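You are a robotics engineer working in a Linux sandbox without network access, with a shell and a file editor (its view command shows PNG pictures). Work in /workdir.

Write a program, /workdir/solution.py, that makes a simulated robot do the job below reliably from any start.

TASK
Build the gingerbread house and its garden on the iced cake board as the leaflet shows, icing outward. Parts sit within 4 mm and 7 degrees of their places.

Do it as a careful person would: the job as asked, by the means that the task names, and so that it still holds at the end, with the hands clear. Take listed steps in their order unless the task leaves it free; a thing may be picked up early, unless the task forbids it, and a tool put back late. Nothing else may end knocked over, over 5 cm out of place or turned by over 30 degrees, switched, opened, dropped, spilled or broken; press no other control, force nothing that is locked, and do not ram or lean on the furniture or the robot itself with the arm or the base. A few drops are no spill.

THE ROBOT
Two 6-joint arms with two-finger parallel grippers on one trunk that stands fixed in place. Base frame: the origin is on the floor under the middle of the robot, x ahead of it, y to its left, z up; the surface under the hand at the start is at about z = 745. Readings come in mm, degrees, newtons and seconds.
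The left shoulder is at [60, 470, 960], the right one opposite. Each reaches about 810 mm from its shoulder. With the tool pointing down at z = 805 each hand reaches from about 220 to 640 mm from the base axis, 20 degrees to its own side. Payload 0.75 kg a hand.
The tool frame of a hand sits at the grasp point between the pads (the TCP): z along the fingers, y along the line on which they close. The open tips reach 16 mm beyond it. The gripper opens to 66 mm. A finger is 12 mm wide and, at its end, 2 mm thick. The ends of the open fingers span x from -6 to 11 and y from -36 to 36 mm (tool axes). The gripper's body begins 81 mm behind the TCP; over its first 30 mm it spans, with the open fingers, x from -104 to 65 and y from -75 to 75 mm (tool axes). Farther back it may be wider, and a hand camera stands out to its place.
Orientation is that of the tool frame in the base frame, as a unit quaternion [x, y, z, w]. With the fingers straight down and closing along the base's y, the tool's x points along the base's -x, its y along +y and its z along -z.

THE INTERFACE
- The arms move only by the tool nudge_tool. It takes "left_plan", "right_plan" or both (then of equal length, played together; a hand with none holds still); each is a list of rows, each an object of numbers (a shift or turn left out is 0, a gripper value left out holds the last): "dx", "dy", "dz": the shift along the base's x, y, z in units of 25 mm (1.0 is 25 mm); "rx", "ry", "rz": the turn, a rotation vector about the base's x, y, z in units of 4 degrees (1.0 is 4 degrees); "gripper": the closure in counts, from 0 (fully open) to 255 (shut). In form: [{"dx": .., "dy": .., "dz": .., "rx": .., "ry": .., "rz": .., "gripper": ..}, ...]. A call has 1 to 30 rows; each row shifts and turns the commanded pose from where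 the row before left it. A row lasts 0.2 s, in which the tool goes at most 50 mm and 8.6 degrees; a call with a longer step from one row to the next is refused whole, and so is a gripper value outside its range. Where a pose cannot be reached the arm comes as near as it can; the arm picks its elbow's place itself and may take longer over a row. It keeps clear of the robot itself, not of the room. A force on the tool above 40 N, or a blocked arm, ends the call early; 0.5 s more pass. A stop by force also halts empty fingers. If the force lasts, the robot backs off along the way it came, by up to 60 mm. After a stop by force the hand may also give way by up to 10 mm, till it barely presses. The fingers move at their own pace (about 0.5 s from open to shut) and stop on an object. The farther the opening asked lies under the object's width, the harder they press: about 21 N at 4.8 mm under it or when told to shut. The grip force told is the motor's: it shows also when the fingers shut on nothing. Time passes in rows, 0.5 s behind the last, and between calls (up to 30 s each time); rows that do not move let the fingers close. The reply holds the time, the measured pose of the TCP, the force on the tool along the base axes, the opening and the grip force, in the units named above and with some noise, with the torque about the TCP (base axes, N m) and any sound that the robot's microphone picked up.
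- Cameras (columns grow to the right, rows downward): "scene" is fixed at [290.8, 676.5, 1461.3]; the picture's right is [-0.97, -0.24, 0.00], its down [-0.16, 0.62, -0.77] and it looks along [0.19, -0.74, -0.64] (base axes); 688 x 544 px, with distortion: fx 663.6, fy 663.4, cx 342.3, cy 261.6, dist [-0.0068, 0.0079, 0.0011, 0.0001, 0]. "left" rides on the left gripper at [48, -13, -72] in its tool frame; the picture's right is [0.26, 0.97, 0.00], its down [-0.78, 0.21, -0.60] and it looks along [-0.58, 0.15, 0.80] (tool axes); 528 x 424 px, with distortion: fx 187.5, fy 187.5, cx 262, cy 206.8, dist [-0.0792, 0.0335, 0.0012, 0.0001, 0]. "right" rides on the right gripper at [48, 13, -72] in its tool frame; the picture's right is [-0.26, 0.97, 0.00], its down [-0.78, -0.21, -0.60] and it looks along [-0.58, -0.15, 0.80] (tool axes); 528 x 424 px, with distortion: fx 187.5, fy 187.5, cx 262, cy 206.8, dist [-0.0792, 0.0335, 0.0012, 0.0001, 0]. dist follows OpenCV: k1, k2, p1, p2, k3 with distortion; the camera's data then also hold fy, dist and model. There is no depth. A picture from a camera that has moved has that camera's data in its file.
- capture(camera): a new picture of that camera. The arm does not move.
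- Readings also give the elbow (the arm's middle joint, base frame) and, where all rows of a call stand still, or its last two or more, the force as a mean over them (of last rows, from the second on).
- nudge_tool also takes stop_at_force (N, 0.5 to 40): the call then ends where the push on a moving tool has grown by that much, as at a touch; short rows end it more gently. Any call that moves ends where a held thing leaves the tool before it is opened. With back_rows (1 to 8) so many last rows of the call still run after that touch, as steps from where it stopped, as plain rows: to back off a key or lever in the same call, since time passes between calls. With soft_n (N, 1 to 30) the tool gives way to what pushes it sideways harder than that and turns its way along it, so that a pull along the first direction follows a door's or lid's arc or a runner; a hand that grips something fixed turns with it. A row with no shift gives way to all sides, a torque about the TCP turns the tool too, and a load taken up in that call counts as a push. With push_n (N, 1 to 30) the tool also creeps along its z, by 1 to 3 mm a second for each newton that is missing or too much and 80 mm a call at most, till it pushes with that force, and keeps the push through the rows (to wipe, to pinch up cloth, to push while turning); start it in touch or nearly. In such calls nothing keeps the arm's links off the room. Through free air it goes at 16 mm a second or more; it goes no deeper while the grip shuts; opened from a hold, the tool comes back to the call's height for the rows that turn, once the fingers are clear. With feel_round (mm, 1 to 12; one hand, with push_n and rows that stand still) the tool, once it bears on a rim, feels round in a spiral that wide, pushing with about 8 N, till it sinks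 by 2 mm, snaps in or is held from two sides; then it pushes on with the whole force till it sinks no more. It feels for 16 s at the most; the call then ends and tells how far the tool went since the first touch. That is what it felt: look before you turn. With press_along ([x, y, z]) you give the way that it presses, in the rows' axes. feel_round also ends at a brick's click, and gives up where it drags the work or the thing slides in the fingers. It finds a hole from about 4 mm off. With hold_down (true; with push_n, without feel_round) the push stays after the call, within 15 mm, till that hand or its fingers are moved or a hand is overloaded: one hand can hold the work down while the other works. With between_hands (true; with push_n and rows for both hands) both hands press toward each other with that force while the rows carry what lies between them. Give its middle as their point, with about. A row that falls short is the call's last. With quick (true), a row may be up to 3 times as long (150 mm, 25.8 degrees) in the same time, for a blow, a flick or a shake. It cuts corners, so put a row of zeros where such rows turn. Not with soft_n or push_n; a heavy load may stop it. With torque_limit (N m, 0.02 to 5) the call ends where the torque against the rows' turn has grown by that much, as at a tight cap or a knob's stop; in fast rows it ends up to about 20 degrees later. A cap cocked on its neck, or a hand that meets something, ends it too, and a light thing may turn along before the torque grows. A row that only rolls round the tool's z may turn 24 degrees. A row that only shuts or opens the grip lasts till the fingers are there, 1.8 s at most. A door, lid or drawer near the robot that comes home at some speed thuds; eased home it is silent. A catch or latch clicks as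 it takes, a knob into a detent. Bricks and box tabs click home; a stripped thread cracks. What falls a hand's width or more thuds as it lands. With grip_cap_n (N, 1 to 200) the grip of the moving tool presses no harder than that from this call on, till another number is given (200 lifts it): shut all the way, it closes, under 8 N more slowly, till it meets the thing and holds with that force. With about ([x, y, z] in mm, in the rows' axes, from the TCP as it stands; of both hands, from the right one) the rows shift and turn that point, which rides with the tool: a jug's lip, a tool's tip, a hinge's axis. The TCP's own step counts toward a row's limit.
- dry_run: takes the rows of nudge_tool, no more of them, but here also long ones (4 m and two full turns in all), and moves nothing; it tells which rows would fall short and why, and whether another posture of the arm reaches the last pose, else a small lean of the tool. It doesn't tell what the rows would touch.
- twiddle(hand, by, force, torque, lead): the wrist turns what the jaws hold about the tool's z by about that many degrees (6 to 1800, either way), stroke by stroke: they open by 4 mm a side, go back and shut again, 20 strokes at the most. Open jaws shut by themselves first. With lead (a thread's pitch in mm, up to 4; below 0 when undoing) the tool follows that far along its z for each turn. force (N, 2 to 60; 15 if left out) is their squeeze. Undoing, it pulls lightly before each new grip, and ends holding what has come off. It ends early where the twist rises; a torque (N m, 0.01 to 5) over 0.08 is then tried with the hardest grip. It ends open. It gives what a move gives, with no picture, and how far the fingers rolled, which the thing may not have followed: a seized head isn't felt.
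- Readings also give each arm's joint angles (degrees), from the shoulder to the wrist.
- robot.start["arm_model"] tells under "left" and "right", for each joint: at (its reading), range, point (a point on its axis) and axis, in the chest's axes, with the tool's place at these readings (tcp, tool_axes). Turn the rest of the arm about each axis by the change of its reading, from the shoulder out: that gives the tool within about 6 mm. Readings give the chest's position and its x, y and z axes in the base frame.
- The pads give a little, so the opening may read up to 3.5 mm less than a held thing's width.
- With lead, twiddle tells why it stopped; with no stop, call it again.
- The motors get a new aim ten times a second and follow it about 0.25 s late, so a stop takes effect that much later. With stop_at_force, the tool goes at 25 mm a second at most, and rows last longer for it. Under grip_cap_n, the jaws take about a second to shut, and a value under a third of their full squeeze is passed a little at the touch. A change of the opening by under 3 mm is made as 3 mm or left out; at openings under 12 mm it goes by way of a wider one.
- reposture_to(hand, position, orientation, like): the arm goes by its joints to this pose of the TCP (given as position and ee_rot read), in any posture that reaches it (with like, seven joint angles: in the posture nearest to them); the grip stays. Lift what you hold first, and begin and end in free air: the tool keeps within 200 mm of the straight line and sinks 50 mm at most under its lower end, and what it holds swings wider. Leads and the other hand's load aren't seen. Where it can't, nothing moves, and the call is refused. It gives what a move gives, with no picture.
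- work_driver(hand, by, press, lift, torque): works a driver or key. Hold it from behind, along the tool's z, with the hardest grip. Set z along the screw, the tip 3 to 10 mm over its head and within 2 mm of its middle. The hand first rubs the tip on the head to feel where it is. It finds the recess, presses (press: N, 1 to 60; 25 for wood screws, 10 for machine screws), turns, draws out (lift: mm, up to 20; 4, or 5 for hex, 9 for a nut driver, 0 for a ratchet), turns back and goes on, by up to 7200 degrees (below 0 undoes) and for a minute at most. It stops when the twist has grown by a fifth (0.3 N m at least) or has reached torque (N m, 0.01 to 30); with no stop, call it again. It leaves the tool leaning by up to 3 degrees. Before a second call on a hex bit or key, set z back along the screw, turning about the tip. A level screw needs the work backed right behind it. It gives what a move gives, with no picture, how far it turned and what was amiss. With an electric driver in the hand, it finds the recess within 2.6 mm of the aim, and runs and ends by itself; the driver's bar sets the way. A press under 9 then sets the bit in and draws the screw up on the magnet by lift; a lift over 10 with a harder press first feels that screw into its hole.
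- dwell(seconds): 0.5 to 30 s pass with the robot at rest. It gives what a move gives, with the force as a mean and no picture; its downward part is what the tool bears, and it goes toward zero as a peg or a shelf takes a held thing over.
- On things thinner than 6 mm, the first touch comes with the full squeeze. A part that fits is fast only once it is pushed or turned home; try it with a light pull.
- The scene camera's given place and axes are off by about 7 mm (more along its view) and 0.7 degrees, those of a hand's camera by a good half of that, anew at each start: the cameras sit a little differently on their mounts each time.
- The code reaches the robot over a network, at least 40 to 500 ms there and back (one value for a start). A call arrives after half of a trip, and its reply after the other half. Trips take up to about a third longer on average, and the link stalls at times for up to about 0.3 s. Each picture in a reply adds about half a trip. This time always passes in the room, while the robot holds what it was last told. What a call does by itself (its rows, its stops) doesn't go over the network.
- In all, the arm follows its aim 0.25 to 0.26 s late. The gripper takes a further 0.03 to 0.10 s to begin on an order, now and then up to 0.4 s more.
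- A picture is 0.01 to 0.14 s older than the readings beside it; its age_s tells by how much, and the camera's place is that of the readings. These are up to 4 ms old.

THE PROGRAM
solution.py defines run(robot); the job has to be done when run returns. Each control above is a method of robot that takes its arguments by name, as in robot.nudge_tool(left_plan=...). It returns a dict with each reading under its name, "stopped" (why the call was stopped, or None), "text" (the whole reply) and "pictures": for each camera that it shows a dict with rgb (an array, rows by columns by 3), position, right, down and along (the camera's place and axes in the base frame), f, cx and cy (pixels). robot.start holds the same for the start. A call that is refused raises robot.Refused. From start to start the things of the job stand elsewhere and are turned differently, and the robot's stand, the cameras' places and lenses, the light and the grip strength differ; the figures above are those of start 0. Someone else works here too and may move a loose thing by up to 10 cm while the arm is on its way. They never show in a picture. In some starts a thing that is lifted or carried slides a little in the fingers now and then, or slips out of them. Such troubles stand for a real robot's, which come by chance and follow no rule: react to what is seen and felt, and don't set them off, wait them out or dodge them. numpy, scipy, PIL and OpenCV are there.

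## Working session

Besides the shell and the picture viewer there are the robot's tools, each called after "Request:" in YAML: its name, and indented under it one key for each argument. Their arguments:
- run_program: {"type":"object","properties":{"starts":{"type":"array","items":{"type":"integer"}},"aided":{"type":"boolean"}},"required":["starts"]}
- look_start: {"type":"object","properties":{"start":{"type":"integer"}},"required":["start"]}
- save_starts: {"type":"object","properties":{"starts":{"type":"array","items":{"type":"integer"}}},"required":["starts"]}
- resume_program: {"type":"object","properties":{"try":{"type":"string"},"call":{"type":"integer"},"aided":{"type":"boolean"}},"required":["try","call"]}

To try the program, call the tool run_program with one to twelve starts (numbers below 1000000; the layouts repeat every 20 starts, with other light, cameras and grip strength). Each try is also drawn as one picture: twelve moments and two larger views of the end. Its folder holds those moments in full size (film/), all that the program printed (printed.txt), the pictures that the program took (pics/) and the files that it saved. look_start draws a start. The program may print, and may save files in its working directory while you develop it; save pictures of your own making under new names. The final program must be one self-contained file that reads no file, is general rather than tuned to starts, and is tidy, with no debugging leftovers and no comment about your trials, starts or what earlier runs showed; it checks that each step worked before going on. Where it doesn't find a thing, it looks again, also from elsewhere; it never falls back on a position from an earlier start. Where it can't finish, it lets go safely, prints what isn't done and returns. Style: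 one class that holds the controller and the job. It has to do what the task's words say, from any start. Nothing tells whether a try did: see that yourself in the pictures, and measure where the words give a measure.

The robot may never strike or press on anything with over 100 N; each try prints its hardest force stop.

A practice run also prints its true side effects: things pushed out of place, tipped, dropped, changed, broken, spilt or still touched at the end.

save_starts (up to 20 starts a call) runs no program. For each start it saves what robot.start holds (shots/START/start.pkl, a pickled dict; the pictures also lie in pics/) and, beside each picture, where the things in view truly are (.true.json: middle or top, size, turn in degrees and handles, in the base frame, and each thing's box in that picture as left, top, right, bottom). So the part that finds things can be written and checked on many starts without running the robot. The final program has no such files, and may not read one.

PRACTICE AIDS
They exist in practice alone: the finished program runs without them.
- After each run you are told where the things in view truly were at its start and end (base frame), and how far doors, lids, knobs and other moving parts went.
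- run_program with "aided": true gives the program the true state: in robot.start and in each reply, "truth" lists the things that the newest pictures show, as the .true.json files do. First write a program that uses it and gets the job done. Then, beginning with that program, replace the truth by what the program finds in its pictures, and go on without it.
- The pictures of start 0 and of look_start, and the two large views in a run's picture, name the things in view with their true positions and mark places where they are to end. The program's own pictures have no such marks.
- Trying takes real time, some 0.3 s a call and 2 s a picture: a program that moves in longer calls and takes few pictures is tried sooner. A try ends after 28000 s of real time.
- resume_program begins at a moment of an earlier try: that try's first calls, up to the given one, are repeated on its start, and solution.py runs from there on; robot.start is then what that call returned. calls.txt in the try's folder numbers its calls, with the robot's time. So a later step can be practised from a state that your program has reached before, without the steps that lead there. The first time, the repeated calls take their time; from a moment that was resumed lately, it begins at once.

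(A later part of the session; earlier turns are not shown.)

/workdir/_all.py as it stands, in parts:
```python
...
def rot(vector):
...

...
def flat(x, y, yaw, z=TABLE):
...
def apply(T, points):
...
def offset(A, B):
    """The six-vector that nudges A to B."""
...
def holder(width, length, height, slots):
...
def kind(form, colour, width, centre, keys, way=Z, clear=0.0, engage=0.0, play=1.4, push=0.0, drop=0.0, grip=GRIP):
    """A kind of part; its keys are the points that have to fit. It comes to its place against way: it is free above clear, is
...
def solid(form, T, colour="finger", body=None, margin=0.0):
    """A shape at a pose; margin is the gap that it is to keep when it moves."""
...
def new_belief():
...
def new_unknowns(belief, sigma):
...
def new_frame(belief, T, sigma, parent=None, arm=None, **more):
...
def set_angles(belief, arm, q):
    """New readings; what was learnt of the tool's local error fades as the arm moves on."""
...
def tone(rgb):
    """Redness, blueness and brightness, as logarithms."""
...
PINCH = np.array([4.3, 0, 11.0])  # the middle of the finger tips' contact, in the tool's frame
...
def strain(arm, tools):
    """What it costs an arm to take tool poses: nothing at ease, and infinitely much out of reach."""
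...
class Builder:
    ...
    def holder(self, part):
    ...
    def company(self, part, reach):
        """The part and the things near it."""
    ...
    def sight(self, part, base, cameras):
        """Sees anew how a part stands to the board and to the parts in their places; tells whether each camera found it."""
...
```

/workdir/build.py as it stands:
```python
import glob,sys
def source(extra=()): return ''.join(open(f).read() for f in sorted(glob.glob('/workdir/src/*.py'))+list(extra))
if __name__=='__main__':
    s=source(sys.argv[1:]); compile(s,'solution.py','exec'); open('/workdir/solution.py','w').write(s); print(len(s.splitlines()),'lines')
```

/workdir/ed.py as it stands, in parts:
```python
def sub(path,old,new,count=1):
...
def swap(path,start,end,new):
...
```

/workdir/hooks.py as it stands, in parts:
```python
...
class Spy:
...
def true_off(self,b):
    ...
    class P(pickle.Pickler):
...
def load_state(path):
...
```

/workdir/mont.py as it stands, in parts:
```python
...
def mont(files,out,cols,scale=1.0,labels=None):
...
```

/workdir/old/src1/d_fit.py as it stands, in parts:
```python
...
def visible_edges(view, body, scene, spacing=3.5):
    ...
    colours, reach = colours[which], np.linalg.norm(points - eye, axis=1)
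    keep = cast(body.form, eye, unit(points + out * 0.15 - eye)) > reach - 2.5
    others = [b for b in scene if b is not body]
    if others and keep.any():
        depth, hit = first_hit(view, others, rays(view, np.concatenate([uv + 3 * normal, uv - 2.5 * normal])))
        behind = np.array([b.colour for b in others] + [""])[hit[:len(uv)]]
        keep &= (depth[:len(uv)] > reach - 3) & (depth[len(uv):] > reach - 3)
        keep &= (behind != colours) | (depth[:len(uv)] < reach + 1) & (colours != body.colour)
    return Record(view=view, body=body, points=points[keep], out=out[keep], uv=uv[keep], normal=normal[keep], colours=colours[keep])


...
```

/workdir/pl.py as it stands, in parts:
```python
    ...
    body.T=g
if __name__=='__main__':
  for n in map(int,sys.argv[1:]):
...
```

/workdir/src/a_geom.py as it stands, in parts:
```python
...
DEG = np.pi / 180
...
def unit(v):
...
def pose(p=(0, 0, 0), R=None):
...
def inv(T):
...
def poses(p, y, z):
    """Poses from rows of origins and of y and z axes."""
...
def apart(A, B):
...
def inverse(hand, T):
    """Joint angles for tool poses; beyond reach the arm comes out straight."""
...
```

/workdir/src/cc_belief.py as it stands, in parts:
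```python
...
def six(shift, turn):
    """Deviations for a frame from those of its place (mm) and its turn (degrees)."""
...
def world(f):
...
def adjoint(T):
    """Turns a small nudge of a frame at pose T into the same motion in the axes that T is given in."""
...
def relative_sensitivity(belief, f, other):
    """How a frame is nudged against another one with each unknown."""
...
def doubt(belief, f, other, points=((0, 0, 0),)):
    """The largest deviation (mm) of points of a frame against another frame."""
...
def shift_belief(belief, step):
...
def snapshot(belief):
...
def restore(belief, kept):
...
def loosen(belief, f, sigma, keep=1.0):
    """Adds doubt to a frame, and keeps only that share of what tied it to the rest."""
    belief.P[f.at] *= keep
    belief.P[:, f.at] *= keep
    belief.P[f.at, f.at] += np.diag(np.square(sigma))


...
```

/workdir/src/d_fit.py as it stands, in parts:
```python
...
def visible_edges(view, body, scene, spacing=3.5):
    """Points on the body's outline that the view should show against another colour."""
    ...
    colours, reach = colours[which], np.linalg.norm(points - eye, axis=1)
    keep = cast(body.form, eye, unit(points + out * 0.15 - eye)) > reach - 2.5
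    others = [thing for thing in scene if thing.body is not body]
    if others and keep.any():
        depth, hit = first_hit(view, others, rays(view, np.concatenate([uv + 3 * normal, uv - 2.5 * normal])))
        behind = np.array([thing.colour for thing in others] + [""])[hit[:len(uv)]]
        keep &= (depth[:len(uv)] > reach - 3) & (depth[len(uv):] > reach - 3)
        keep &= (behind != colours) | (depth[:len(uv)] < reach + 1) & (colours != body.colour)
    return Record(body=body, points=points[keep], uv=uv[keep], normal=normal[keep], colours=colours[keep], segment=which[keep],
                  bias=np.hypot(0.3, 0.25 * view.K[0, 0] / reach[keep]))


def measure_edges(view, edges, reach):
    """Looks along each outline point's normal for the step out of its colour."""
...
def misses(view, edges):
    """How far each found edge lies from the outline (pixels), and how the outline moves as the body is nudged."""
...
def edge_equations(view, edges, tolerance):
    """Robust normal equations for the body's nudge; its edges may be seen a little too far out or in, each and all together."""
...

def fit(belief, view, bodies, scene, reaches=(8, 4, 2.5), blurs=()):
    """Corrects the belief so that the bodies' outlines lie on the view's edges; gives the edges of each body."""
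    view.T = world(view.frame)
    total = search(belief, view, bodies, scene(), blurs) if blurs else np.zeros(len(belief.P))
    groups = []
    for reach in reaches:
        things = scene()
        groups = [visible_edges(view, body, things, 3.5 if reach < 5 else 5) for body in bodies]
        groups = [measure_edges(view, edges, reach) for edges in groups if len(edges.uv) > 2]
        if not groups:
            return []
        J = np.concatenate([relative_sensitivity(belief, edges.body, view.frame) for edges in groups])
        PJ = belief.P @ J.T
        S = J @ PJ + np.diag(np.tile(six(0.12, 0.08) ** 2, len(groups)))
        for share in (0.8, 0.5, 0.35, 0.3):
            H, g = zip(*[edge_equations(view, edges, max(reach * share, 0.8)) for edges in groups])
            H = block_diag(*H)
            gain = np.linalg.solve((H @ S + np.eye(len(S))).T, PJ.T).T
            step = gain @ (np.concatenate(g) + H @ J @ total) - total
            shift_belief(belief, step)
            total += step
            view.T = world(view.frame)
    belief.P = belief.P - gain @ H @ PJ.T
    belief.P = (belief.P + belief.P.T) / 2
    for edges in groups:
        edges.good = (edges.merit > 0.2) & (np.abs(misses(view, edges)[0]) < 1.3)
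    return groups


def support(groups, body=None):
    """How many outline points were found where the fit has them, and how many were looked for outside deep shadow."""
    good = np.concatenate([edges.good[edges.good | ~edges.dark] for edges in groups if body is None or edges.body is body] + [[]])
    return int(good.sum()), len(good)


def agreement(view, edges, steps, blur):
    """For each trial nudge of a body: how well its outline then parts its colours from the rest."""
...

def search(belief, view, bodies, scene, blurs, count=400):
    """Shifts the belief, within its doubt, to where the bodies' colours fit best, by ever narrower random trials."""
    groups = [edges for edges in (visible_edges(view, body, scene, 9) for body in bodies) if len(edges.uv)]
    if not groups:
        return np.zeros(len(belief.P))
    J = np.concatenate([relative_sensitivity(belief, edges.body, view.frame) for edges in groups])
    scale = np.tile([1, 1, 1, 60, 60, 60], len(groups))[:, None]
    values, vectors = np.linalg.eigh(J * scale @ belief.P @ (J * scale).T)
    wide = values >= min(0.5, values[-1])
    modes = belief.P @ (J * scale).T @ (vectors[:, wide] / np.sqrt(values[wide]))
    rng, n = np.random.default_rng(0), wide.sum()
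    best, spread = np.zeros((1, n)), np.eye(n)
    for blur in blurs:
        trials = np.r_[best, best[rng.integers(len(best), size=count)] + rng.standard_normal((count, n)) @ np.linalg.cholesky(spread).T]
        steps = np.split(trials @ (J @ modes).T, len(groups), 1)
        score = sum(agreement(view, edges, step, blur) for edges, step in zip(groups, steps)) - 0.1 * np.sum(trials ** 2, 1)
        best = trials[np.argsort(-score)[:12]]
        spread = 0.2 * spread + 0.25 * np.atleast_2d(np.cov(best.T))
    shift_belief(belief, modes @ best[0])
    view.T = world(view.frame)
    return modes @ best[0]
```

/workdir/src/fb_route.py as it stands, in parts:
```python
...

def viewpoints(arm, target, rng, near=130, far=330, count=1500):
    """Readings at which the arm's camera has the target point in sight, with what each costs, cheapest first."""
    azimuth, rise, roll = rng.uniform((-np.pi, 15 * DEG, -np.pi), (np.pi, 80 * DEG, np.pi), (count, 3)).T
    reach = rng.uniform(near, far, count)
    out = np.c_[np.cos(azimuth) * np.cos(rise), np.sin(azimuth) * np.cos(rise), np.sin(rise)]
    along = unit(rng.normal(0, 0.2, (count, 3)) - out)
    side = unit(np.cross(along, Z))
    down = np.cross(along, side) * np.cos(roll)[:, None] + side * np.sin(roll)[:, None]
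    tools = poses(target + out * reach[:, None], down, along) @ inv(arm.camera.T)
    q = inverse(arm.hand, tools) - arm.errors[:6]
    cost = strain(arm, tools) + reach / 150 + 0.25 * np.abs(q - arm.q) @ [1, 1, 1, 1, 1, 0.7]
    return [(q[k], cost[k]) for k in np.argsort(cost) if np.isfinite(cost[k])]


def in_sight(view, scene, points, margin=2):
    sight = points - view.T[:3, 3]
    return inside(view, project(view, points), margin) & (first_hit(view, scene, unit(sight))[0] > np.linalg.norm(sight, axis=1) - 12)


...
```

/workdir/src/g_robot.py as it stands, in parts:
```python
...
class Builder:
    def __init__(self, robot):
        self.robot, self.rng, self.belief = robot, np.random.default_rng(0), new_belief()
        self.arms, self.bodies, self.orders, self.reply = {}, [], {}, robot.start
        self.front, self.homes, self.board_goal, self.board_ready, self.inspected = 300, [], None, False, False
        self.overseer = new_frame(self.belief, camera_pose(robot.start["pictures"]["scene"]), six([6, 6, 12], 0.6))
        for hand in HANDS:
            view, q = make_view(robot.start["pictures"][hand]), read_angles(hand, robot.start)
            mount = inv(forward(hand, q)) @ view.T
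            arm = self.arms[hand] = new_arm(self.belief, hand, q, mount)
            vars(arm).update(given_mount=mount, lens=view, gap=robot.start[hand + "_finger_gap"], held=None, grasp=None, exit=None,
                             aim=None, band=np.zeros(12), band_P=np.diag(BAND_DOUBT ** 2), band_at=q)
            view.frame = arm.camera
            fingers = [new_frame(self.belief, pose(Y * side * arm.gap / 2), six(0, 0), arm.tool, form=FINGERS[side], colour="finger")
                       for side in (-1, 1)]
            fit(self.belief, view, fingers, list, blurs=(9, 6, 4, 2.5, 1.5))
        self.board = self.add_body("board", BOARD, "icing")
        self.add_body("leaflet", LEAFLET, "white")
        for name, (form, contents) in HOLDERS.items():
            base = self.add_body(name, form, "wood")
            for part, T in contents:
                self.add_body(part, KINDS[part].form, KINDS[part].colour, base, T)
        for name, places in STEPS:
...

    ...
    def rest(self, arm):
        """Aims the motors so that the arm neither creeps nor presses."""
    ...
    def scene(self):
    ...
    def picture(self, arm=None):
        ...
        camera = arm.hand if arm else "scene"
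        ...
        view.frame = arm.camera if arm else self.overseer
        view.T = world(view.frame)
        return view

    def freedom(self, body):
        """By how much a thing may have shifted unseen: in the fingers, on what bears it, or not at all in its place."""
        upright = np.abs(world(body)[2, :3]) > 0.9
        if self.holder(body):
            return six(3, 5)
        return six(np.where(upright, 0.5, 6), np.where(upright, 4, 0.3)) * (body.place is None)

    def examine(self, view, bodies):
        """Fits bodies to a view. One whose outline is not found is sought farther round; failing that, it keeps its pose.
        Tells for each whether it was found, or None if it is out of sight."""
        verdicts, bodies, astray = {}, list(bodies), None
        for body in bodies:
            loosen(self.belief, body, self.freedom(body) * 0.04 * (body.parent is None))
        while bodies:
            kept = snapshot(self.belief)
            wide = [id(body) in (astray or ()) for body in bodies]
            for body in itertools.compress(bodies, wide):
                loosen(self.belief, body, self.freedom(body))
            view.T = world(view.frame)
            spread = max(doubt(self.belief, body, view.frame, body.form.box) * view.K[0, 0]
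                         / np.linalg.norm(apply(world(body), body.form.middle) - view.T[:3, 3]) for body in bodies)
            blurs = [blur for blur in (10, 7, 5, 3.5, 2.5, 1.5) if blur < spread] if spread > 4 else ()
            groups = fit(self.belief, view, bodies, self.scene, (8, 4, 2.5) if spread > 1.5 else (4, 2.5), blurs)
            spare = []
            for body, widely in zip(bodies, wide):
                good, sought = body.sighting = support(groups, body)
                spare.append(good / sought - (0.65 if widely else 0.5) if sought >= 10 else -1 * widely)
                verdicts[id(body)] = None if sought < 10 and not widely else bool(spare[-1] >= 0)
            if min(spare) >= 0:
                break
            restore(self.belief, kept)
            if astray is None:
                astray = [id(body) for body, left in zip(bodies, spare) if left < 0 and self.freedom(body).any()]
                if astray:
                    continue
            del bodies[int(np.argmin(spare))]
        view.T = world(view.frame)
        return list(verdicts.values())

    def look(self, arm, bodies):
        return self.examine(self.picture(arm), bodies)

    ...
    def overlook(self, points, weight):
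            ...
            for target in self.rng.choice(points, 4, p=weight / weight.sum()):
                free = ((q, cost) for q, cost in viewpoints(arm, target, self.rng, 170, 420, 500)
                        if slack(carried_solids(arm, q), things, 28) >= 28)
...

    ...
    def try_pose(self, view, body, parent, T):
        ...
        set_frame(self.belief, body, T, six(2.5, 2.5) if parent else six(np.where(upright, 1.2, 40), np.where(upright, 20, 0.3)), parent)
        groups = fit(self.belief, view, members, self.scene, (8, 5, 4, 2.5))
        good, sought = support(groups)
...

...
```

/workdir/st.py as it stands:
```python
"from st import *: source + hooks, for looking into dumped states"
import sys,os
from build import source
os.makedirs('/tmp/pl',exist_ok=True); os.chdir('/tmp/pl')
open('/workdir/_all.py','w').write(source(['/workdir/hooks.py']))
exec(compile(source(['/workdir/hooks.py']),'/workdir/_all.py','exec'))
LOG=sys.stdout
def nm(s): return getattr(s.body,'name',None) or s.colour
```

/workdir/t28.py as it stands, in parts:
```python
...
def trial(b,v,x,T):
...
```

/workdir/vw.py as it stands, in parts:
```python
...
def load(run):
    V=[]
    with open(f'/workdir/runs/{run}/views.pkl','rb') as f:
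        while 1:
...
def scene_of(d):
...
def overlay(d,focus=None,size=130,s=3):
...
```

View /workdir/v/o.png

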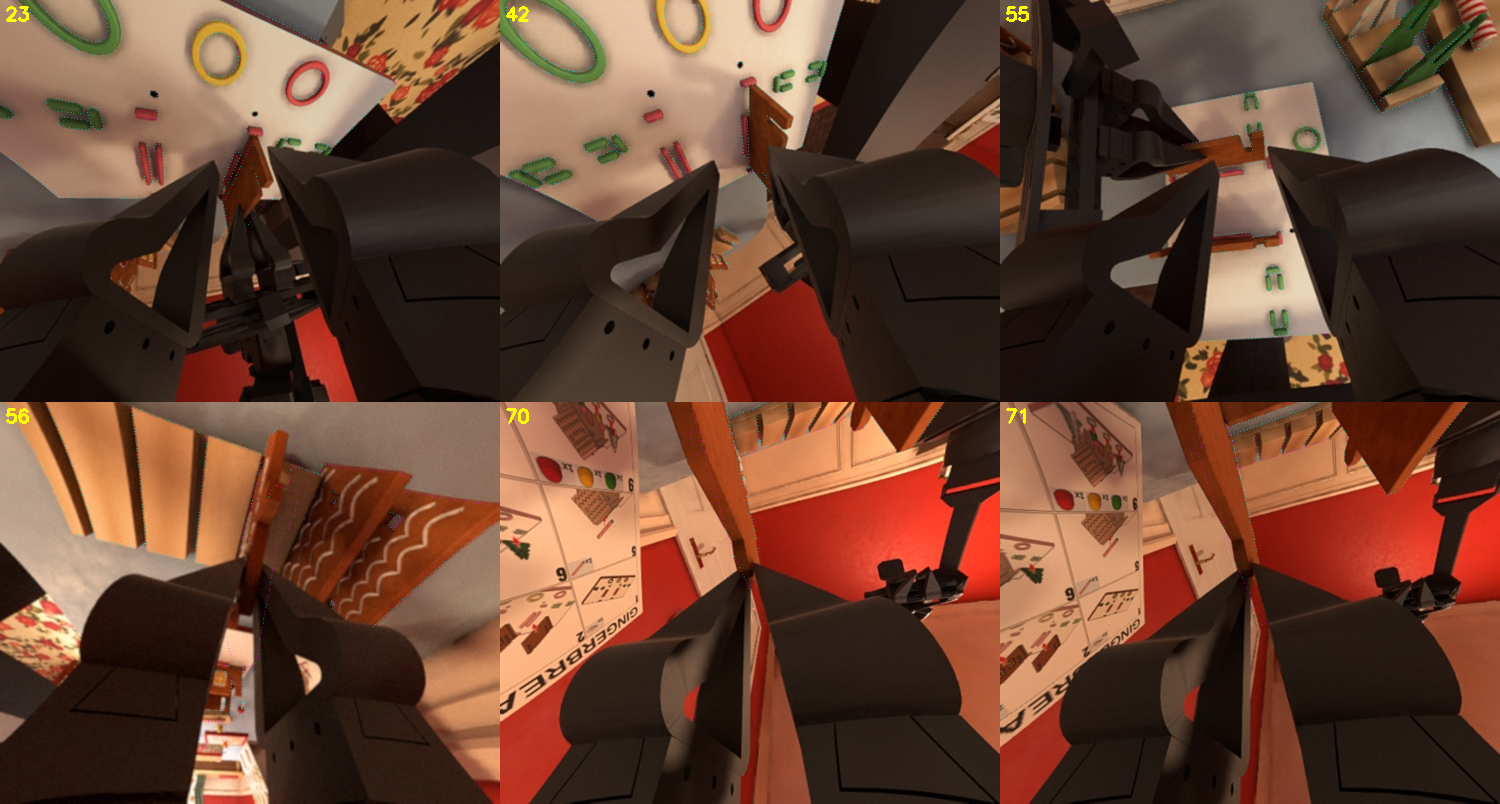

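```bash
cd /workdir && cp -r src old/src_017
cat > e1.py <<'E'
from ed import *
p='src/d_fit.py'
sub(p,"return Record(body=body, points=points[keep],","return Record(view=view, body=body, points=points[keep],")
swap(p,"def fit(belief","def support(",'''def edge_groups(views, bodies, scene, spacing):
    """The edges of each body in each view, from where the cameras are believed to be."""
    for view in views:
        view.T = world(view.frame)
    return [edges for view in views for body in bodies if len((edges := visible_edges(view, body, scene, spacing)).uv) > 2]


def group_sensitivity(belief, groups):
    return np.concatenate([relative_sensitivity(belief, edges.body, edges.view.frame) for edges in groups])


def fit(belief, views, bodies, scene, reaches=(8, 4, 2.5), blurs=()):
    """Corrects the belief so that the bodies' outlines lie on the views' edges; gives the edges of each body in each view."""
    total = search(belief, edge_groups(views, bodies, scene(), 9), blurs) if blurs else np.zeros(len(belief.P))
    for reach in reaches:
        groups = [measure_edges(edges.view, edges, reach) for edges in edge_groups(views, bodies, scene(), 3.5 if reach < 5 else 5)]
        if not groups:
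            return []
        J = group_sensitivity(belief, groups)
        PJ = belief.P @ J.T
        S = J @ PJ + np.diag(np.tile(six(0.12, 0.08) ** 2, len(groups)))
        for share in (0.8, 0.5, 0.35, 0.3):
            H, g = zip(*[edge_equations(edges.view, edges, max(reach * share, 0.8)) for edges in groups])
            H = block_diag(*H)
            gain = np.linalg.solve((H @ S + np.eye(len(S))).T, PJ.T).T
            step = gain @ (np.concatenate(g) + H @ J @ total) - total
            shift_belief(belief, step)
            total += step
            for view in views:
                view.T = world(view.frame)
    belief.P = belief.P - gain @ H @ PJ.T
    belief.P = (belief.P + belief.P.T) / 2
    for edges in groups:
        edges.good = (edges.merit > 0.2) & (np.abs(misses(edges.view, edges)[0]) < 1.3)
    return groups


def careful_fit(belief, views, bodies, scene):
    """A fit that seeks as far round as the doubt asks for."""
    spread = max(doubt(belief, body, view.frame, body.form.box) * view.K[0, 0]
                 / apart(world(body) @ pose(body.form.middle), world(view.frame))[0] for view in views for body in bodies)
    blurs = [blur for blur in (10, 7, 5, 3.5, 2.5, 1.5) if blur < spread] if spread > 4 else ()
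    return fit(belief, views, bodies, scene, (8, 4, 2.5) if spread > 1.5 else (4, 2.5), blurs)


''')
sub(p,"def search(belief, view, bodies, scene, blurs, count=400):","def search(belief, groups, blurs, count=400):")
sub(p,"    groups = [edges for edges in (visible_edges(view, body, scene, 9) for body in bodies) if len(edges.uv)]\n","")
sub(p,"    J = np.concatenate([relative_sensitivity(belief, edges.body, view.frame) for edges in groups])\n    scale","    J = group_sensitivity(belief, groups)\n    scale")
sub(p,"agreement(view, edges, step, blur) for edges","agreement(edges.view, edges, step, blur) for edges")
sub(p,"    shift_belief(belief, modes @ best[0])\n    view.T = world(view.frame)\n","    shift_belief(belief, modes @ best[0])\n")
p='src/cc_belief.py'
sub(p,'''    """Adds doubt to a frame, and keeps only that share of what tied it to the rest."""''','''    """Adds doubt to a frame, along its axes or along rows of nudges, and keeps only that share of what tied it to the rest."""''')
sub(p,"belief.P[f.at, f.at] += np.diag(np.square(sigma))","belief.P[f.at, f.at] += sigma.T @ sigma if sigma.ndim == 2 else np.diag(np.square(sigma))")
p='src/fb_route.py'
swap(p,"def viewpoints(","def in_sight(",'''def viewpoints(arm, target, rng, near=130, far=330, count=2500):
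    """Readings at which the arm's camera sees the target point over the fingers, cheapest first, each with its cost and its side."""
    azimuth, rise, roll, tip, swing = DEG * rng.uniform((-180, 15, -180, 12, -30), (180, 80, 180, 38, 30), (count, 5)).T
    reach = rng.uniform(near, far, count)
    out = np.c_[np.cos(azimuth) * np.cos(rise), np.sin(azimuth) * np.cos(rise), np.sin(rise)]
    cameras = poses(target + out * reach[:, None], unit(np.cross(Z, out)), -out)
    cameras[:, :3, :3] = cameras[:, :3, :3] @ Rotation.from_euler("ZYX", np.c_[roll, swing, -tip]).as_matrix()
    tools = cameras @ inv(arm.camera.T)
    q = inverse(arm.hand, tools) - arm.errors[:6]
    cost = strain(arm, tools) + reach / 150 + 0.25 * np.abs(q - arm.q) @ [1, 1, 1, 1, 1, 0.7]
    return [(q[k], cost[k], out[k]) for k in np.argsort(cost) if np.isfinite(cost[k])]


''')
sub(p,'''    view.T = world(view.frame)
    groups = [edges for edges in (visible_edges(view, body, scene, 7) for body in bodies) if len(edges.uv) > 2]
    kept = belief.P
''','''    groups, kept = edge_groups([view], bodies, scene, 7), belief.P
''')
sub(p,"J = np.concatenate([relative_sensitivity(belief, edges.body, view.frame) for edges in groups])","J = group_sensitivity(belief, groups)")
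p='src/g_robot.py'
sub(p,"fit(self.belief, view, fingers,","fit(self.belief, [view], fingers,")
sub(p,"groups = fit(self.belief, view, members,","groups = fit(self.belief, [view], members,")
sub(p,"free = ((q, cost) for q, cost in viewpoints(","free = ((q, cost) for q, cost, _ in viewpoints(")
swap(p,"    def freedom(","    def look(",'''    def freedom(self, body):
        """The nudges by which a thing may have shifted unseen: in the fingers, on what bears it, or not at all in its place."""
        upright = np.abs(world(body)[2, :3]) > 0.9
        if self.holder(body):
            return (adjoint(inv(body.T) @ pose(PINCH)) * six([10, 0.3, 10], [1, 6, 1])).T
        return six(np.where(upright, 0.5, 6), np.where(upright, 4, 0.3)) * (body.place is None)

    def examine(self, view, bodies):
        """Fits bodies to a view. One whose outline is not found is sought farther round; failing that, it keeps its pose.
        Tells for each whether it was found, or None if it is out of sight."""
        verdicts, bodies, astray = {}, list(bodies), None
        for body in bodies:
            loosen(self.belief, body, self.freedom(body) * 0.04 * (body.parent is None))
        while bodies:
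            kept = snapshot(self.belief)
            wide = [id(body) in (astray or ()) for body in bodies]
            for body in itertools.compress(bodies, wide):
                loosen(self.belief, body, self.freedom(body))
            groups, spare = careful_fit(self.belief, [view], bodies, self.scene), []
            for body, widely in zip(bodies, wide):
                good, sought = body.sighting = support(groups, body)
                spare.append(good / sought - (0.65 if widely else 0.5) if sought >= 10 else -1 * widely)
                verdicts[id(body)] = None if sought < 10 and not widely else bool(spare[-1] >= 0)
            if min(spare) >= 0:
                break
            restore(self.belief, kept)
            if astray is None:
                astray = [id(body) for body, left in zip(bodies, spare) if left < 0 and self.freedom(body).any()]
                if astray:
                    continue
            del bodies[int(np.argmin(spare))]
        view.T = world(view.frame)
        return list(verdicts.values())

    def follow(self, views, part):
        """Fits a part that is being handled to several views at once. As it may have slid, it is also sought farther round,
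        and taken to be there if that fits clearly better. Tells whether it was found, or None if it is out of sight."""
        kept, trials = snapshot(self.belief), []
        for wide in (False, True):
            restore(self.belief, kept)
            loosen(self.belief, part, wide * (self.freedom(part) if self.holder(part) else six(4, 4)))
            good, sought = support(careful_fit(self.belief, views, [part], self.scene))
            trials.append((2 * good - sought - wide * (6 + 0.05 * sought), good, sought, snapshot(self.belief)))
            if good > 0.92 * sought:
                break
        self.trials = trials
        _, good, sought, best = max(trials, key=lambda trial: trial[0])
        found = None if sought < 10 else good > 0.55 * sought
        restore(self.belief, best if found else kept)
        return found

''')
E
python e1.py && cat ed.py && sed -n 1,40p src/a_geom.py | head -30
```

```text
def sub(path,old,new,count=1):
    path='/workdir/'+path; s=open(path).read()
    assert s.count(old)>=1,(path,old[:60])
    assert count!=1 or s.count(old)==1,('multi',path,old[:60])
    open(path,'w').write(s.replace(old,new))
def swap(path,start,end,new):
    "replaces from start up to (not including) end"
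    path='/workdir/'+path; s=open(path).read(); i=s.index(start); j=s.index(end,i+1) if end else len(s)
    open(path,'w').write(s[:i]+new+s[j:])
"""Builds the gingerbread house and its garden on the iced cake board."""
import itertools
from types import SimpleNamespace as Record

import cv2
import numpy as np
from scipy.linalg import block_diag
from scipy.sparse.csgraph import dijkstra
from scipy.spatial import ConvexHull
from scipy.spatial.transform import Rotation

# Lengths are in mm and angles in radians. A pose is a 4 x 4 matrix.
DEG = np.pi / 180
X, Y, Z = np.eye(3)
TABLE = 745.0
HANDS = ("left", "right")


# ---------------------------------------------------------------- poses

def unit(v):
    return v / np.maximum(np.linalg.norm(v, axis=-1, keepdims=True), 1e-12)


def wrap(angle):
    return (angle + np.pi) % (2 * np.pi) - np.pi


def rot(vector):
    return cv2.Rodrigues(np.asarray(vector, float))[0]
```

```bash
cd /workdir && cat > t40.py <<'E'
"replays sights of run 017 with made-up slips"
from st import *
import glob,re
os.chdir('/workdir'); LOG=open('/dev/null','w')
def loadv(run):
    V=[]
    with open(f'{run}/views.pkl','rb') as f:
        while 1:
            try: V.append(pickle.load(f))
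            except EOFError: return V
def toview(b,d):
    rgb=cv2.imdecode(d['jpg'],1).astype('float32'); v=Record(rgb=rgb,tones=tone(cv2.GaussianBlur(rgb,(0,0),.7)),maps={},K=d['K'],dist=d['dist'],T=d['T'])
    v.frame=b.overseer if d['cam']=='scene' else b.arms[d['cam']].camera
    if d['cam']!='scene': set_angles(b.belief,b.arms[d['cam']],d['q'][d['cam']])
    return v
if __name__=='__main__':
  rng=np.random.default_rng(1)
  for n in sys.argv[1:]:
    run=f'runs/017_start{n}'; V=loadv(run); last=None
    for f in sorted(glob.glob(run+'/si*.pkl')):
        c=int(f[-8:-4]); b=load_state(f); arm=next((a for a in b.arms.values() if a.held),None)
        if not arm: last=None; continue
        part=arm.held
        if last==b.bodies.index(part): continue
        last=b.bodies.index(part)
        D=[d for d in V if c<d['call']<=c+3]
        if len(D)<3: continue
        views=[toview(b,d) for d in D]; b.robot.truth=D[0]['truth']
        base=[b.board]+[x for x in b.company(part,part.kind.clear+90)[1:] if x.parent is b.board]
        loosen(b.belief,part,six(.7,1.)); loosen(b.belief,b.board,six([.8,.8,.2],[.05,.05,.4]))
        for v in views: Builder.examine(b,v,base)
        k0=snapshot(b.belief); out=[]; t=time.process_time()
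        for slip in (0,5,10,22):
            restore(b.belief,k0); down=world(arm.tool)[:3,:3].T@-Z*[1,0,1]
            if slip>12 and not part.form.slabs: continue
            part.T=pose(PINCH-unit(down)*slip)@pose(R=rot(Y*rng.normal()*2*DEG*(slip>0)))@pose(-PINCH)@part.T
            r=b.follow(views,part); K=apply(inv(world(b.board))@world(part),part.kind.keys)
            if not slip: K0=K; e=true_off(b,part)
            out.append('%s%s e%.1f'%('|'.join('%d/%d'%t[1:3] for t in b.trials),'' if r else '!',np.abs(K-K0).max()))
        print(n,c,part.name[:8],e[4:],'  '.join(out),'%.0fs'%(time.process_time()-t),flush=True)
E
(OMP_NUM_THREADS=1 python t40.py 0 2 9 > /tmp/a.txt 2>&1 & OMP_NUM_THREADS=1 python t40.py 19 1 13 > /tmp/b.txt 2>&1; wait); cat /tmp/a.txt /tmp/b.txt
```

```text
   0.0 V0 r board 556/605 1.3
   0.0 V1 s board 299/341 1.0
   0.0 V2 l board 325/372 0.5
0 127 wall [0.1 0.1 0.9] 171/206|167/195 e0.0  130/197|163/190 e1.6  123/191|167/194 e1.6  55/194|162/191 e1.6 2s
Traceback (most recent call last):
  File "/workdir/t40.py", line 24, in <module>
    if last==b.bodies.index(part): continue
             ~~~~~~~~~~~~~~^^^^^^
ValueError: The truth value of an array with more than one element is ambiguous. Use a.any() or a.all()
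   0.0 V0 l board 435/482 3.2
   0.0 V1 s board 136/150 1.0
   0.0 V2 r board 295/377 0.1
19 78 green tr [ 0.9 -1.8  0. ] 100/137|84/125 e0.0  77/140|90/150 e7.8  60/157|98/141 e0.8  50/161|93/137 e1.1 1s
Traceback (most recent call last):
  File "/workdir/t40.py", line 24, in <module>
    if last==b.bodies.index(part): continue
             ~~~~~~~~~~~~~~^^^^^^
ValueError: The truth value of an array with more than one element is ambiguous. Use a.any() or a.all()
```

```bash
cd /workdir && sed -i 's/if last==b.bodies.index(part): continue/k=[x is part for x in b.bodies].index(True)\n        if last==k: continue/; s/last=b.bodies.index(part)/last=k/; s/LOG=open(.\/dev\/null.,.w.)/log=lambda *a:0/' t40.py && sed -i 's/^os.chdir(.\/workdir.); log=lambda \*a:0/os.chdir("\/workdir"); import st; st.LOG=open("\/dev\/null","w"); st.keep_view=lambda *a:""/' t40.py && (OMP_NUM_THREADS=1 python t40.py 0 2 9 > /tmp/a.txt 2>&1 & OMP_NUM_THREADS=1 python t40.py 19 1 13 > /tmp/b.txt 2>&1; wait); cat /tmp/a.txt /tmp/b.txt; rm -f views.pkl
```

```text
0 127 wall [0.1 0.1 0.9] 171/206|167/195 e0.0  130/197|163/190 e1.6  123/191|167/194 e1.6  55/194|162/191 e1.6 1s
0 260 wall [ 0.5 -0.5 -0.7] 179/201|178/202 e0.0  117/206|178/202 e0.5  78/197|178/202 e0.4  54/218|178/202 e0.5 1s
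0 317 door gab [0.7 0.5 0.2] 252/307|248/308 e0.0  209/300|241/307 e0.1  134/290|240/305 e0.1  89/297|241/308 e0.1 1s
0 386 window g [ 0.2 -0.5  0.2] 198/217|201/218 e0.0  191/226|202/220 e0.0  105/214|201/218 e0.0  68/243|203/220 e0.0 1s
0 463 roof [ 0.2 -0.1  0.2] 175/238|175/239 e0.0  137/231|174/239 e0.2  69/227|171/237 e0.2  45/183|170/240 e0.2 1s
0 518 roof [0.4 0.2 0.3] 166/191|172/193 e0.0  163/198|173/194 e0.1  96/191|166/192 e0.1  104/236|166/190 e0.1 1s
0 568 stick [ 0.1  0.2 -0.2] 125/153|127/154 e0.0  98/156|125/153 e0.8  84/156|128/151 e0.3 1s
2 47 wall [ 0.3 -0.2 -0.2] 175/205|164/199 e0.0  171/210|165/197 e1.5  82/230|163/199 e1.6  56/254|162/197 e0.6 1s
2 128 wall [ 0.9  0.1 -1.1] 163/232|167/229 e0.0  177/240|169/231 e3.5  92/231|171/236 e0.9  71/231|171/232 e1.6 2s
2 191 door gab [-1.3  0.7 -0.2] 265/306|270/308 e0.0  196/308|274/313 e0.2  110/318|273/314 e0.2  87/347|271/312 e0.2 2s
2 364 window g [ 1.1 -1.8 -1.2] 82/185|157/180 e0.0  86/197|88/201! e38.7  87/213|88/200! e42.2  105/244|109/241! e52.6 2s
2 697 roof [ 0.5  0.1 -0. ] 180/250|199/248 e0.0  195/251|202/248 e0.5  139/255|201/249 e0.1  98/228|200/248 e0.0 2s
2 778 roof [ 0.6 -0.2  0.2] 114/156|116/158 e0.0  96/182|111/155 e1.9  77/182|119/153 e0.9  87/185|115/157 e1.7 2s
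2 829 stick [  2.  -12.2   3.7] 107/206|102/173 e0.0  131/200|101/183 e16.3  92/189|74/178! e18.8 1s
9 141 wall [-0.2 -0.6 -0.4] 175/208|172/204 e0.0  139/201|171/204 e1.1  89/208|174/210 e1.2  58/201|168/203 e1.1 1s
9 191 wall [ 1.2  0.7 -0.9] 189/215|190/216 e0.0  130/208|191/216 e0.4  95/207|188/214 e0.5  46/215|190/217 e0.4 2s
9 243 door gab [1.3 0.5 0.6] 125/161|122/161 e0.0  128/165|129/162 e7.0  68/156|125/159 e0.1  39/165|136/172 e1.7 1s
9 313 window g [-0.5  0.1  0.7] 216/234 e0.0  143/235|211/230 e0.1  83/250|211/230 e0.1  61/272|213/231 e0.1 1s
9 387 roof [-1.8 -0.1  0.2] 166/181|159/177 e0.0  131/171|161/178 e0.1  70/153|165/178 e0.2  57/127|158/179 e0.2 1s
9 519 roof [ 0.1  0.7 -0.6] 163/226|177/236 e0.0  166/240|190/238 e0.8  96/218|189/237 e0.9  76/205|167/229 e0.3 2s
9 602 roof [1.1 0.7 0.1] 143/158|137/156 e0.0  102/148|137/156 e0.2  89/139|139/157 e0.2  75/135|138/154 e0.2 1s
9 660 stick [ 0.1 -1.2  0.5] 131/198|107/178 e0.0  127/217|125/181 e7.1  122/209|120/204 e12.2 1s
19 78 green tr [ 0.9 -1.8  0. ] 100/137|84/125 e0.0  77/140|90/150 e7.8  60/157|98/141 e0.8  50/161|93/137 e1.1 1s
19 132 green tr [ 0.4  0.  -0.6] 139/169|141/170 e0.0  114/165|139/168 e0.1  69/165|140/170 e0.0  23/168|143/172 e0.1 1s
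19 183 white tr [-2.2 -1.6 -0.7] 85/150|49/142 e0.0  74/189|49/145! e5.7  72/178|58/159! e10.6  25/122|67/143! e22.7 1s
19 279 white tr [ 1.2  0.5 -0.7] 187/273|187/274 e0.0  163/281|185/273 e1.2  119/283|173/276 e1.0  68/270|165/280 e2.7 1s
19 349 lollipop [-0.5  0.4  0.4] 106/121|102/122 e0.0  52/115|104/122 e0.4  35/101|103/122 e0.5 1s
19 431 lollipop [-0.1  0.5  0.6] 104/116|101/115 e0.0  57/104|101/114 e0.1  52/100|100/115 e0.2 1s
19 478 red gumd [ 0.5 -0.4  5.8] 20/50|25/53! e0.0  17/48|28/53! e5.1  10/45|31/53 e7.9 1s
19 725 yellow g [-0.6 -1.5 -0.1] 15/42|33/46 e0.0  15/48|36/44 e0.2  16/48|34/46 e0.4 1s
1 162 green tr [ 0.2 -0.6 -0.3] 119/136|122/137 e0.0  74/124|120/139 e0.1  55/114|121/138 e0.1  35/112|119/137 e0.1 1s
1 213 green tr [ 0.5  0.4 -0.2] 91/105|90/106 e0.0  55/99|94/106 e0.1  44/99|94/107 e0.3  35/100|93/108 e0.3 1s
1 271 white tr [0.9 0.5 0.7] 121/150|119/149 e0.0  98/139|70/147 e2.4  60/130|121/149 e0.0  47/146|119/148 e0.0 1s
1 356 white tr [ 0.5 -0.5 -0.5] 137/196|130/189 e0.0  133/201|138/196 e2.1  93/226|125/193 e0.1  92/278|135/194 e0.1 1s
1 457 lollipop [-0.3  1.   0.5] 83/97|87/98 e0.0  45/83|87/98 e0.1  37/85|85/97 e0.1 1s
1 539 lollipop [0.  1.3 0.7] 112/133|111/134 e0.0  79/143|106/135 e1.2  44/140|104/135 e1.0 1s
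1 654 red gumd [-0.4  0.4 -0. ] 46/49 e0.0  35/54|47/49 e0.0  12/47|48/51 e0.1 0s
1 740 yellow g [-0.6 -0.1  0.3] 48/50 e0.0  28/48|44/48 e0.1  15/47|46/48 e0.1 1s
1 827 green gu  43/45 e0.0  28/48|44/46 e0.1  12/47|45/50 e1.0 1s
13 72 wall [-0.  -1.1 -0.4] 200/229|193/222 e0.0  172/232|199/225 e0.1  130/237|200/225 e0.3  82/246|194/227 e1.1 2s
13 129 wall [-0.1  0.1 -0.5] 221/247|217/247 e0.0  188/248|219/248 e0.4  156/245|219/247 e0.4  95/229|219/247 e0.6 2s
13 186 door gab [ 0.2 -0.7 -0. ] 237/259|241/260 e0.0  201/264|240/260 e0.1  118/273|237/259 e0.1  71/273|241/260 e0.1 2s
13 253 window g [-0.7  0.5 -0. ] 143/196|145/196 e0.0  83/194|143/197 e0.1  67/200|146/198 e0.1  48/186|149/198 e0.1 1s
13 318 roof [ 0.  -0.2 -0.2] 268/285 e0.0  240/293|274/294 e0.5  143/283|272/293 e0.5  133/284|271/289 e0.4 1s
13 371 roof [-0.6 -0.   0.5] 231/247 e0.0  213/247|231/248 e0.2  184/244|232/247 e0.2  127/270|231/248 e0.2 2s
```

```bash
cd /workdir && grep -n "stick" runs/017_start13/log.txt | sed -n 1,12p | cut -c1-150; grep -n "stick" runs/017_start2/log.txt | tail -14 | cut -c1-150;  grep -n "V10[3-9]" runs/017_start19/log.txt | cut -c1-150
```

```text
2:   0.0 V1 s board 300/317 0.1; leaflet 171/177 0.6; panel rac 45/46 0.2; wall 26/33 0.4; wall 27/33 0.5; door gabl 21/21 0.1; window ga 20/20 0.1; r
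7:  25.6 V2 s board 121/123 0.1; leaflet 169/177 0.7; panel rac 22/22 0.1; window ga 15/17 0.2; roof 20/23 0.2; roof 25/28 0.2; tree rack 49/50 0.2; g
10:  34.0 V3 r board 420/438 27.3; leaflet 46/72 34.7; tree rack 21/21 35.4; candy boa 91/91 39.0; stick 12/23 39.5; lollipop 18/21 50.7; green gum 12
11:  34.0 V4 s board 288/298 0.1; leaflet 168/178 0.2; panel rac 18/18 0.1; window ga 12/14 0.2; roof 20/23 0.1; roof 25/27 0.1; tree rack 48/50 0.0; 
290: 542.9 #397 plan stick [  0.  32. 134.]
292: 542.9 #397 pick stick right
294: 561.9  V92 r stick 36/97! 1.5; candy boa 155/155 1.6
295: 561.9  SETBACK0 the stick is not where it was
296: 561.9 PRINT Setback: the stick is not where it was.
310: 598.5 #411 plan stick [  0.  32. 134.]
312: 598.5 SETBACK1 no grasp brings the stick to its place
313: 598.5 PRINT Setback: no grasp brings the stick to its place.
595:1062.0  V157 r stick 84/112 0.5
596:1062.0 #819 put stick right
600:1075.6  V158 r stick 83/110 0.2; board 223/235 0.6; roof 43/54 0.6; roof 59/59 0.8
602:1079.6  V159 r stick 73/111 0.4; board 218/231 0.2; roof 37/56 0.2; roof 59/59 0.2
603:1079.6  #828 watch left [stick,board,door gable] stick board  [?,?,?]
605:1089.4  V160 l stick 33/38 8.8; board 119/144 0.3; door gabl 11/21 0.7; window ga 5/12! 0.3; roof 34/82! 0.4; roof 12/17 0.3
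606:1089.4  V161 s stick 24/24 6.3; board 163/192 0.3; roof 19/32 0.5
607:1089.4  V162 r stick 60/109 7.9; board 210/229 0.2; roof 41/57 0.8; roof 3/62! 0.1
613:1097.8  V163 l stick 20/32! 0.2; board 132/137 0.5; door gabl 13/22 0.5; window ga 5/12! 0.6; roof 51/78 1.4; roof 11/16 0.7
614:1097.8  V164 s stick 9/10 0.3; board 165/193 0.2; roof 26/26 0.2
615:1097.8  V165 r stick 86/109 0.6; board 203/232 0.6; roof 26/53! 0.5; roof 11/62! 0.6
619:1106.8  V166 l stick 25/42 1.5; board 123/135 0.3; door gabl 14/22 0.6; window ga 7/12 0.4; roof 51/74 0.8; roof 9/15 0.4
620:1106.8  V167 s stick 16/19 0.4; board 168/199 0.1; roof 31/34 0.2
621:1106.8  V168 r stick 100/110 0.3; board 215/240 0.3; roof 33/58 0.1; roof 21/58! 0.2
341: 767.0  V103 r red gumdr 35/37 0.2
344: 777.3  V104 r red gumdr 19/34 0.6; board 287/364 1.2; green tre 22/33 1.1; white tre 75/90 1.1; lollipop 15/36! 1.2
346: 781.4  V105 r red gumdr 18/36 1.1; board 289/350 0.1; green tre 29/39 0.2; white tre 78/95 0.2; lollipop 20/45! 0.1
349: 788.5  V106 l red gumdr 8/17! 0.7; board 281/309 0.9; green tre 16/19 1.6; white tre 12/16 1.1; lollipop 25/36 1.7
350: 788.5  V107 s board 126/134 0.2
351: 788.5  V108 r red gumdr 22/35 0.6; board 288/358 0.3; green tre 30/39 0.4; white tre 75/96 0.7; lollipop 20/42! 0.3
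355: 795.7  V109 l red gumdr 6/10 0.2; board 280/309 0.2; green tre 12/16 0.6; white tre 8/12 0.2; lollipop 25/36 1.0
```

```bash
cd /workdir && python vw.py 017_start13 @stick s110 c3 92 017_start2 159 160 017_start19 @red s60 104 106 @white s100 $(grep -n "#18[0-9] \|white tr" runs/017_start19/log.txt | grep -o "V[0-9]* . white tr" | sed -n 6p | tr -dc 0-9); sed -n 296,312p runs/017_start13/log.txt | cut -c1-200
```

```text
 561.9 PRINT Setback: the stick is not where it was.
 561.9 V93 s board 134/139 0.2; leaflet 143/154 0.4; panel rac 18/18 0.2; window ga 23/23 0.3; roof 7/12 0.2; tree rack 27/29 0.3; green tre 18/19 0.3; green tre 9/10 0.3; candy boa 90/112 0.2; lollip
 561.9 #402 retire left
 561.9  #402 travel left 
 573.6 #404 retire right
 573.6  #404 travel right 
 580.2 V94 s board 124/128 0.3; leaflet 166/178 0.2; panel rac 54/65 0.3; tree rack 49/51 0.1; green tre 17/19 0.1; green tre 17/20 0.1; white tre 26/28 0.1; white tre 23/24 0.1; candy boa 91/112 0.2;
 580.2 #406 overlook  
 580.2  #406 travel right 
 588.3 V95 r board 135/151 1.6; leaflet 43/44 2.6; panel rac 8/17! 2.4; window ga 32/39 1.5; roof 7/17! 1.4; roof 30/33 1.5; tree rack 72/76 1.2; green tre 35/38 0.9; green tre 32/34 1.0; white tre 8/
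 588.3 V96 s board 97/100 0.1; leaflet 169/178 0.1; panel rac 76/81 0.3; roof 13/23 0.2; tree rack 15/23 0.1; green tre 14/19 0.2; green tre 17/18 0.1; white tre 25/27 0.1; white tre 23/24 0.1; candy 
 588.3 #409 overlook  
 588.3  #409 travel right 
 598.5 V97 r board 23/24 1.0; leaflet 71/71 1.5; roof 12/16 0.9; tree rack 77/79 1.2; green tre 21/24 1.1; green tre 18/20 1.1; white tre 23/28 1.2; white tre 19/19 1.3; candy boa 102/144 1.0; red gum
 598.5 #411 plan stick [  0.  32. 134.]
 598.5 (plan took 3.6s cpu)
 598.5 SETBACK1 no grasp brings the stick to its place
```

View /workdir/v/o.png

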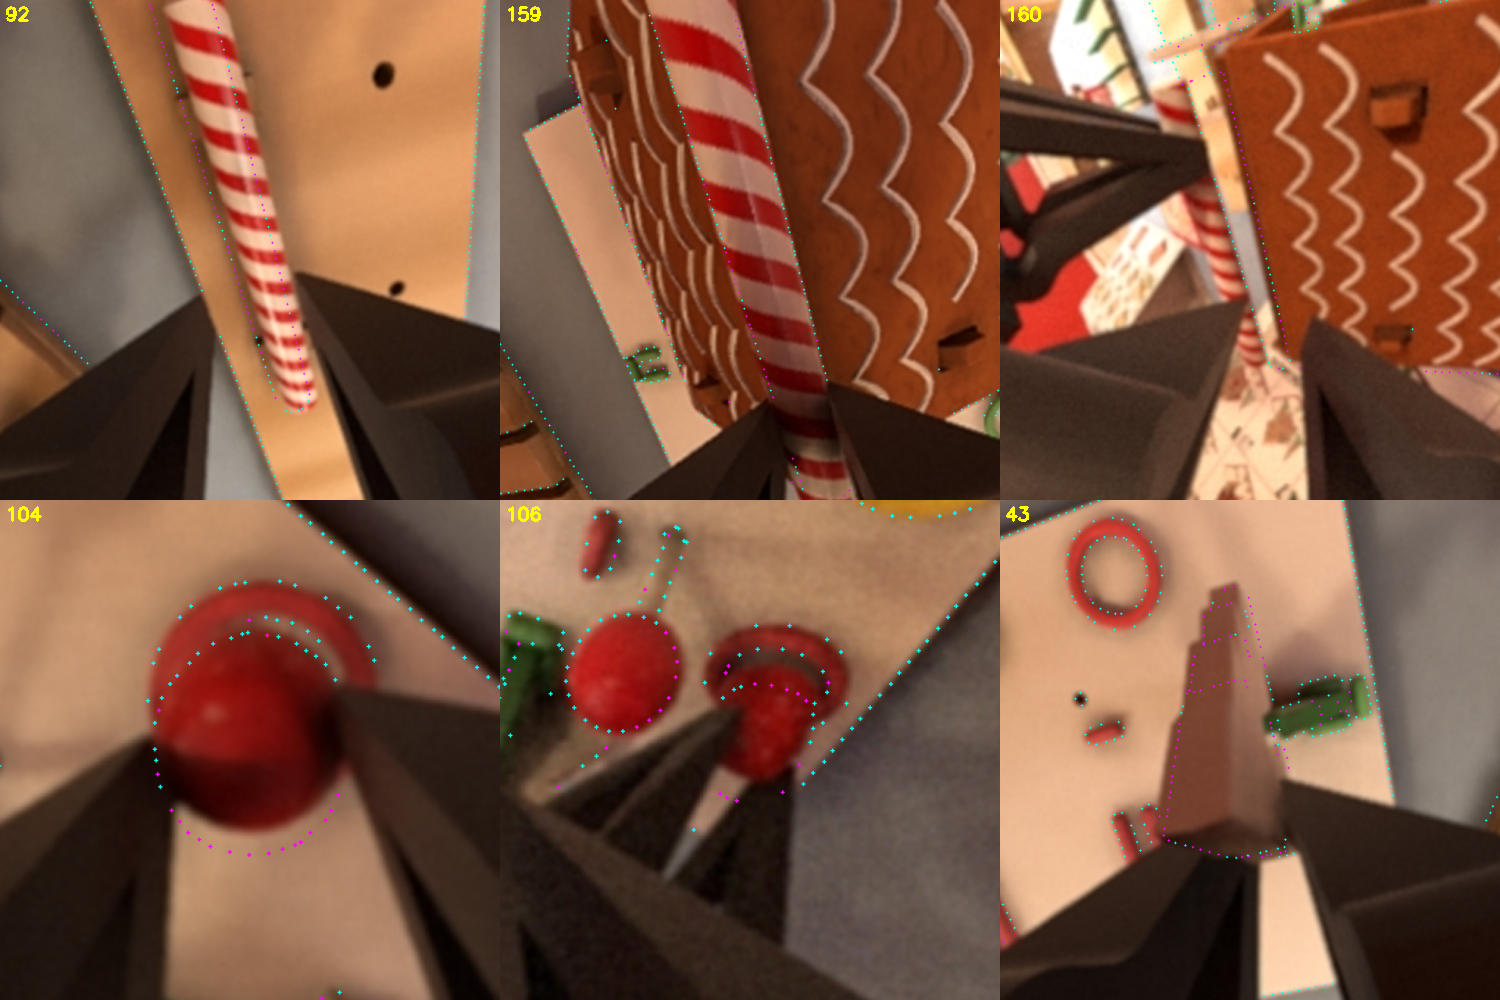

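```bash
cd /workdir && cat > t41.py <<'E'
from vw import *
for n in range(20):
    t=sum([json.load(open(f))['things'] for f in glob.glob(f'shots/{n}/pics/*.true.json')],[])
    c=[x for x in t if x['name'].startswith('candy b') or 'candy' in x['name'] and 'board' in x['name']]; s=[x for x in t if 'stick' in x['name'] and x['centre'][1]>-600]
    if c and s: print(n,s[0]['name'],apply(inv(flat(*c[0]['centre'][:2],c[0]['yaw']*DEG)),np.array(s[0]['centre'])),round(s[0]['yaw']-c[0]['yaw'],1),end='; ')
V=load('017_start13')
for i in (1,3,4,92,93,94,95,96,97):
    d=V[i]; B=dict(d['bodies']); 
    if 'stick' in B: print(i,apply(inv(B['candy board']),B['stick'][:3,3]),B['candy board'][:3,:3].T@B['stick'][:3,2])
d=V[92]; print([ (x['name'],x['centre'],x['yaw']) for x in d['truth'] if 'stick' in x['name'] or 'candy' in x['name']])
E
python t41.py
```

```text
1 [-27.6   54.85  23.1 ] [-0. -1. -0.]
3 [-27.46  54.51  23.25] [-0. -1. -0.]
4 [-27.54  54.6   23.29] [-0. -1. -0.]
92 [-27.56  54.45  23.31] [-0. -1. -0.]
[('peppermint stick', [508.0, -430.0, 768.0], -83.0)]
```

```bash
cd /workdir && cat > t41.py <<'E'
from vw import *
for n in (0,2,3,6,9,13):
    V=load(f'017_start{n}'); print(n,end=' ')
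    for i,d in enumerate(V):
        B=dict(d['bodies'])
        if 'stick' in B and 'candy board' in B and d['cam']!='scene' and np.linalg.norm(d['T'][:3,3]-B['stick'][:3,3])<200 and B['stick'][2,3]<775: print(i,apply(inv(B['candy board']),B['stick'][:3,3]),B['candy board'][:3,:3].T@B['stick'][:3,2],end='')
    print()
print(set(x['name'] for d in V for x in d['truth']))
d=V[92]; v=toview(d); B,S=scene_of(d); b=new_belief()
for x in B: x.at=new_unknowns(b,six(0,0)); b.frames.append(x)
v.frame=new_frame(b,d['T'],six(.5,.1)); st=[x for x in B if x.name=='stick'][0]; T0=st.T
def sc(): return [solid(x.form,x.T,x.colour,x) for x in B]+S[len(B):]
k=snapshot(b); ims=[]
for sg,off in ((six([3,.5,4],[.3,3,0]),0),(six([6,.5,6],[.3,4,0]),0),(six([1,.5,4],[.3,1,0]),2.5)):
    restore(b,k); st.T=T0@pose(X*off); loosen(b,st,sg); g=careful_fit(b,[v],[st],sc); print(support(g),offset(T0,st.T))
    d['bodies']=[(x.name,x.T) for x in B]; ims.append(cv2.resize(overlay(d,'stick',130),(500,500)))
mont(ims,'/workdir/v/o.png',3)
E
python t41.py
```

```text
0 122 [-24.49  51.51  23.54] [-0. -1. -0.]
2 121 [-25.15  52.02  22.89] [ 0.01 -1.    0.  ]156 [-25.04  52.12  22.93] [ 0. -1.  0.]
3 108 [-25.05  48.85  23.45] [ 0.01 -1.   -0.  ]
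6 104 [-25.1   51.44  23.52] [-0.01 -1.    0.  ]
9 4 [-29.73  52.03  23.06] [-0.01 -1.    0.  ]7 [-29.69  52.    23.06] [-0.01 -1.    0.  ]8 [-29.69  52.    23.06] [-0.01 -1.    0.  ]18 [-29.67  51.95  23.06] [-0.01 -1.    0.  ]21 [-29.64  51.95  23.06] [-0.01 -1.    0.  ]24 [-29.62  51.94  23.06] [-0.01 -1.    0.  ]134 [-24.21  51.45  22.75] [ 0. -1. -0.]
13 92 [-27.56  54.45  23.31] [-0. -1. -0.]
{'peppermint stick', 'iced cake board', 'green tree cookie', 'gingerbread roof panel', 'door gable', 'lollipop', 'red gumdrop', 'white tree cookie', 'yellow gumdrop', 'window gable', 'gingerbread wall'}
(76, 112) [ 2.65 -0.04 -2.62  0.    0.01  0.  ]
(38, 97) [ 6.88 -0.02  2.78  0.    0.08 -0.  ]
(74, 110) [ 2.73 -0.02 -1.64  0.    0.01  0.  ]
```

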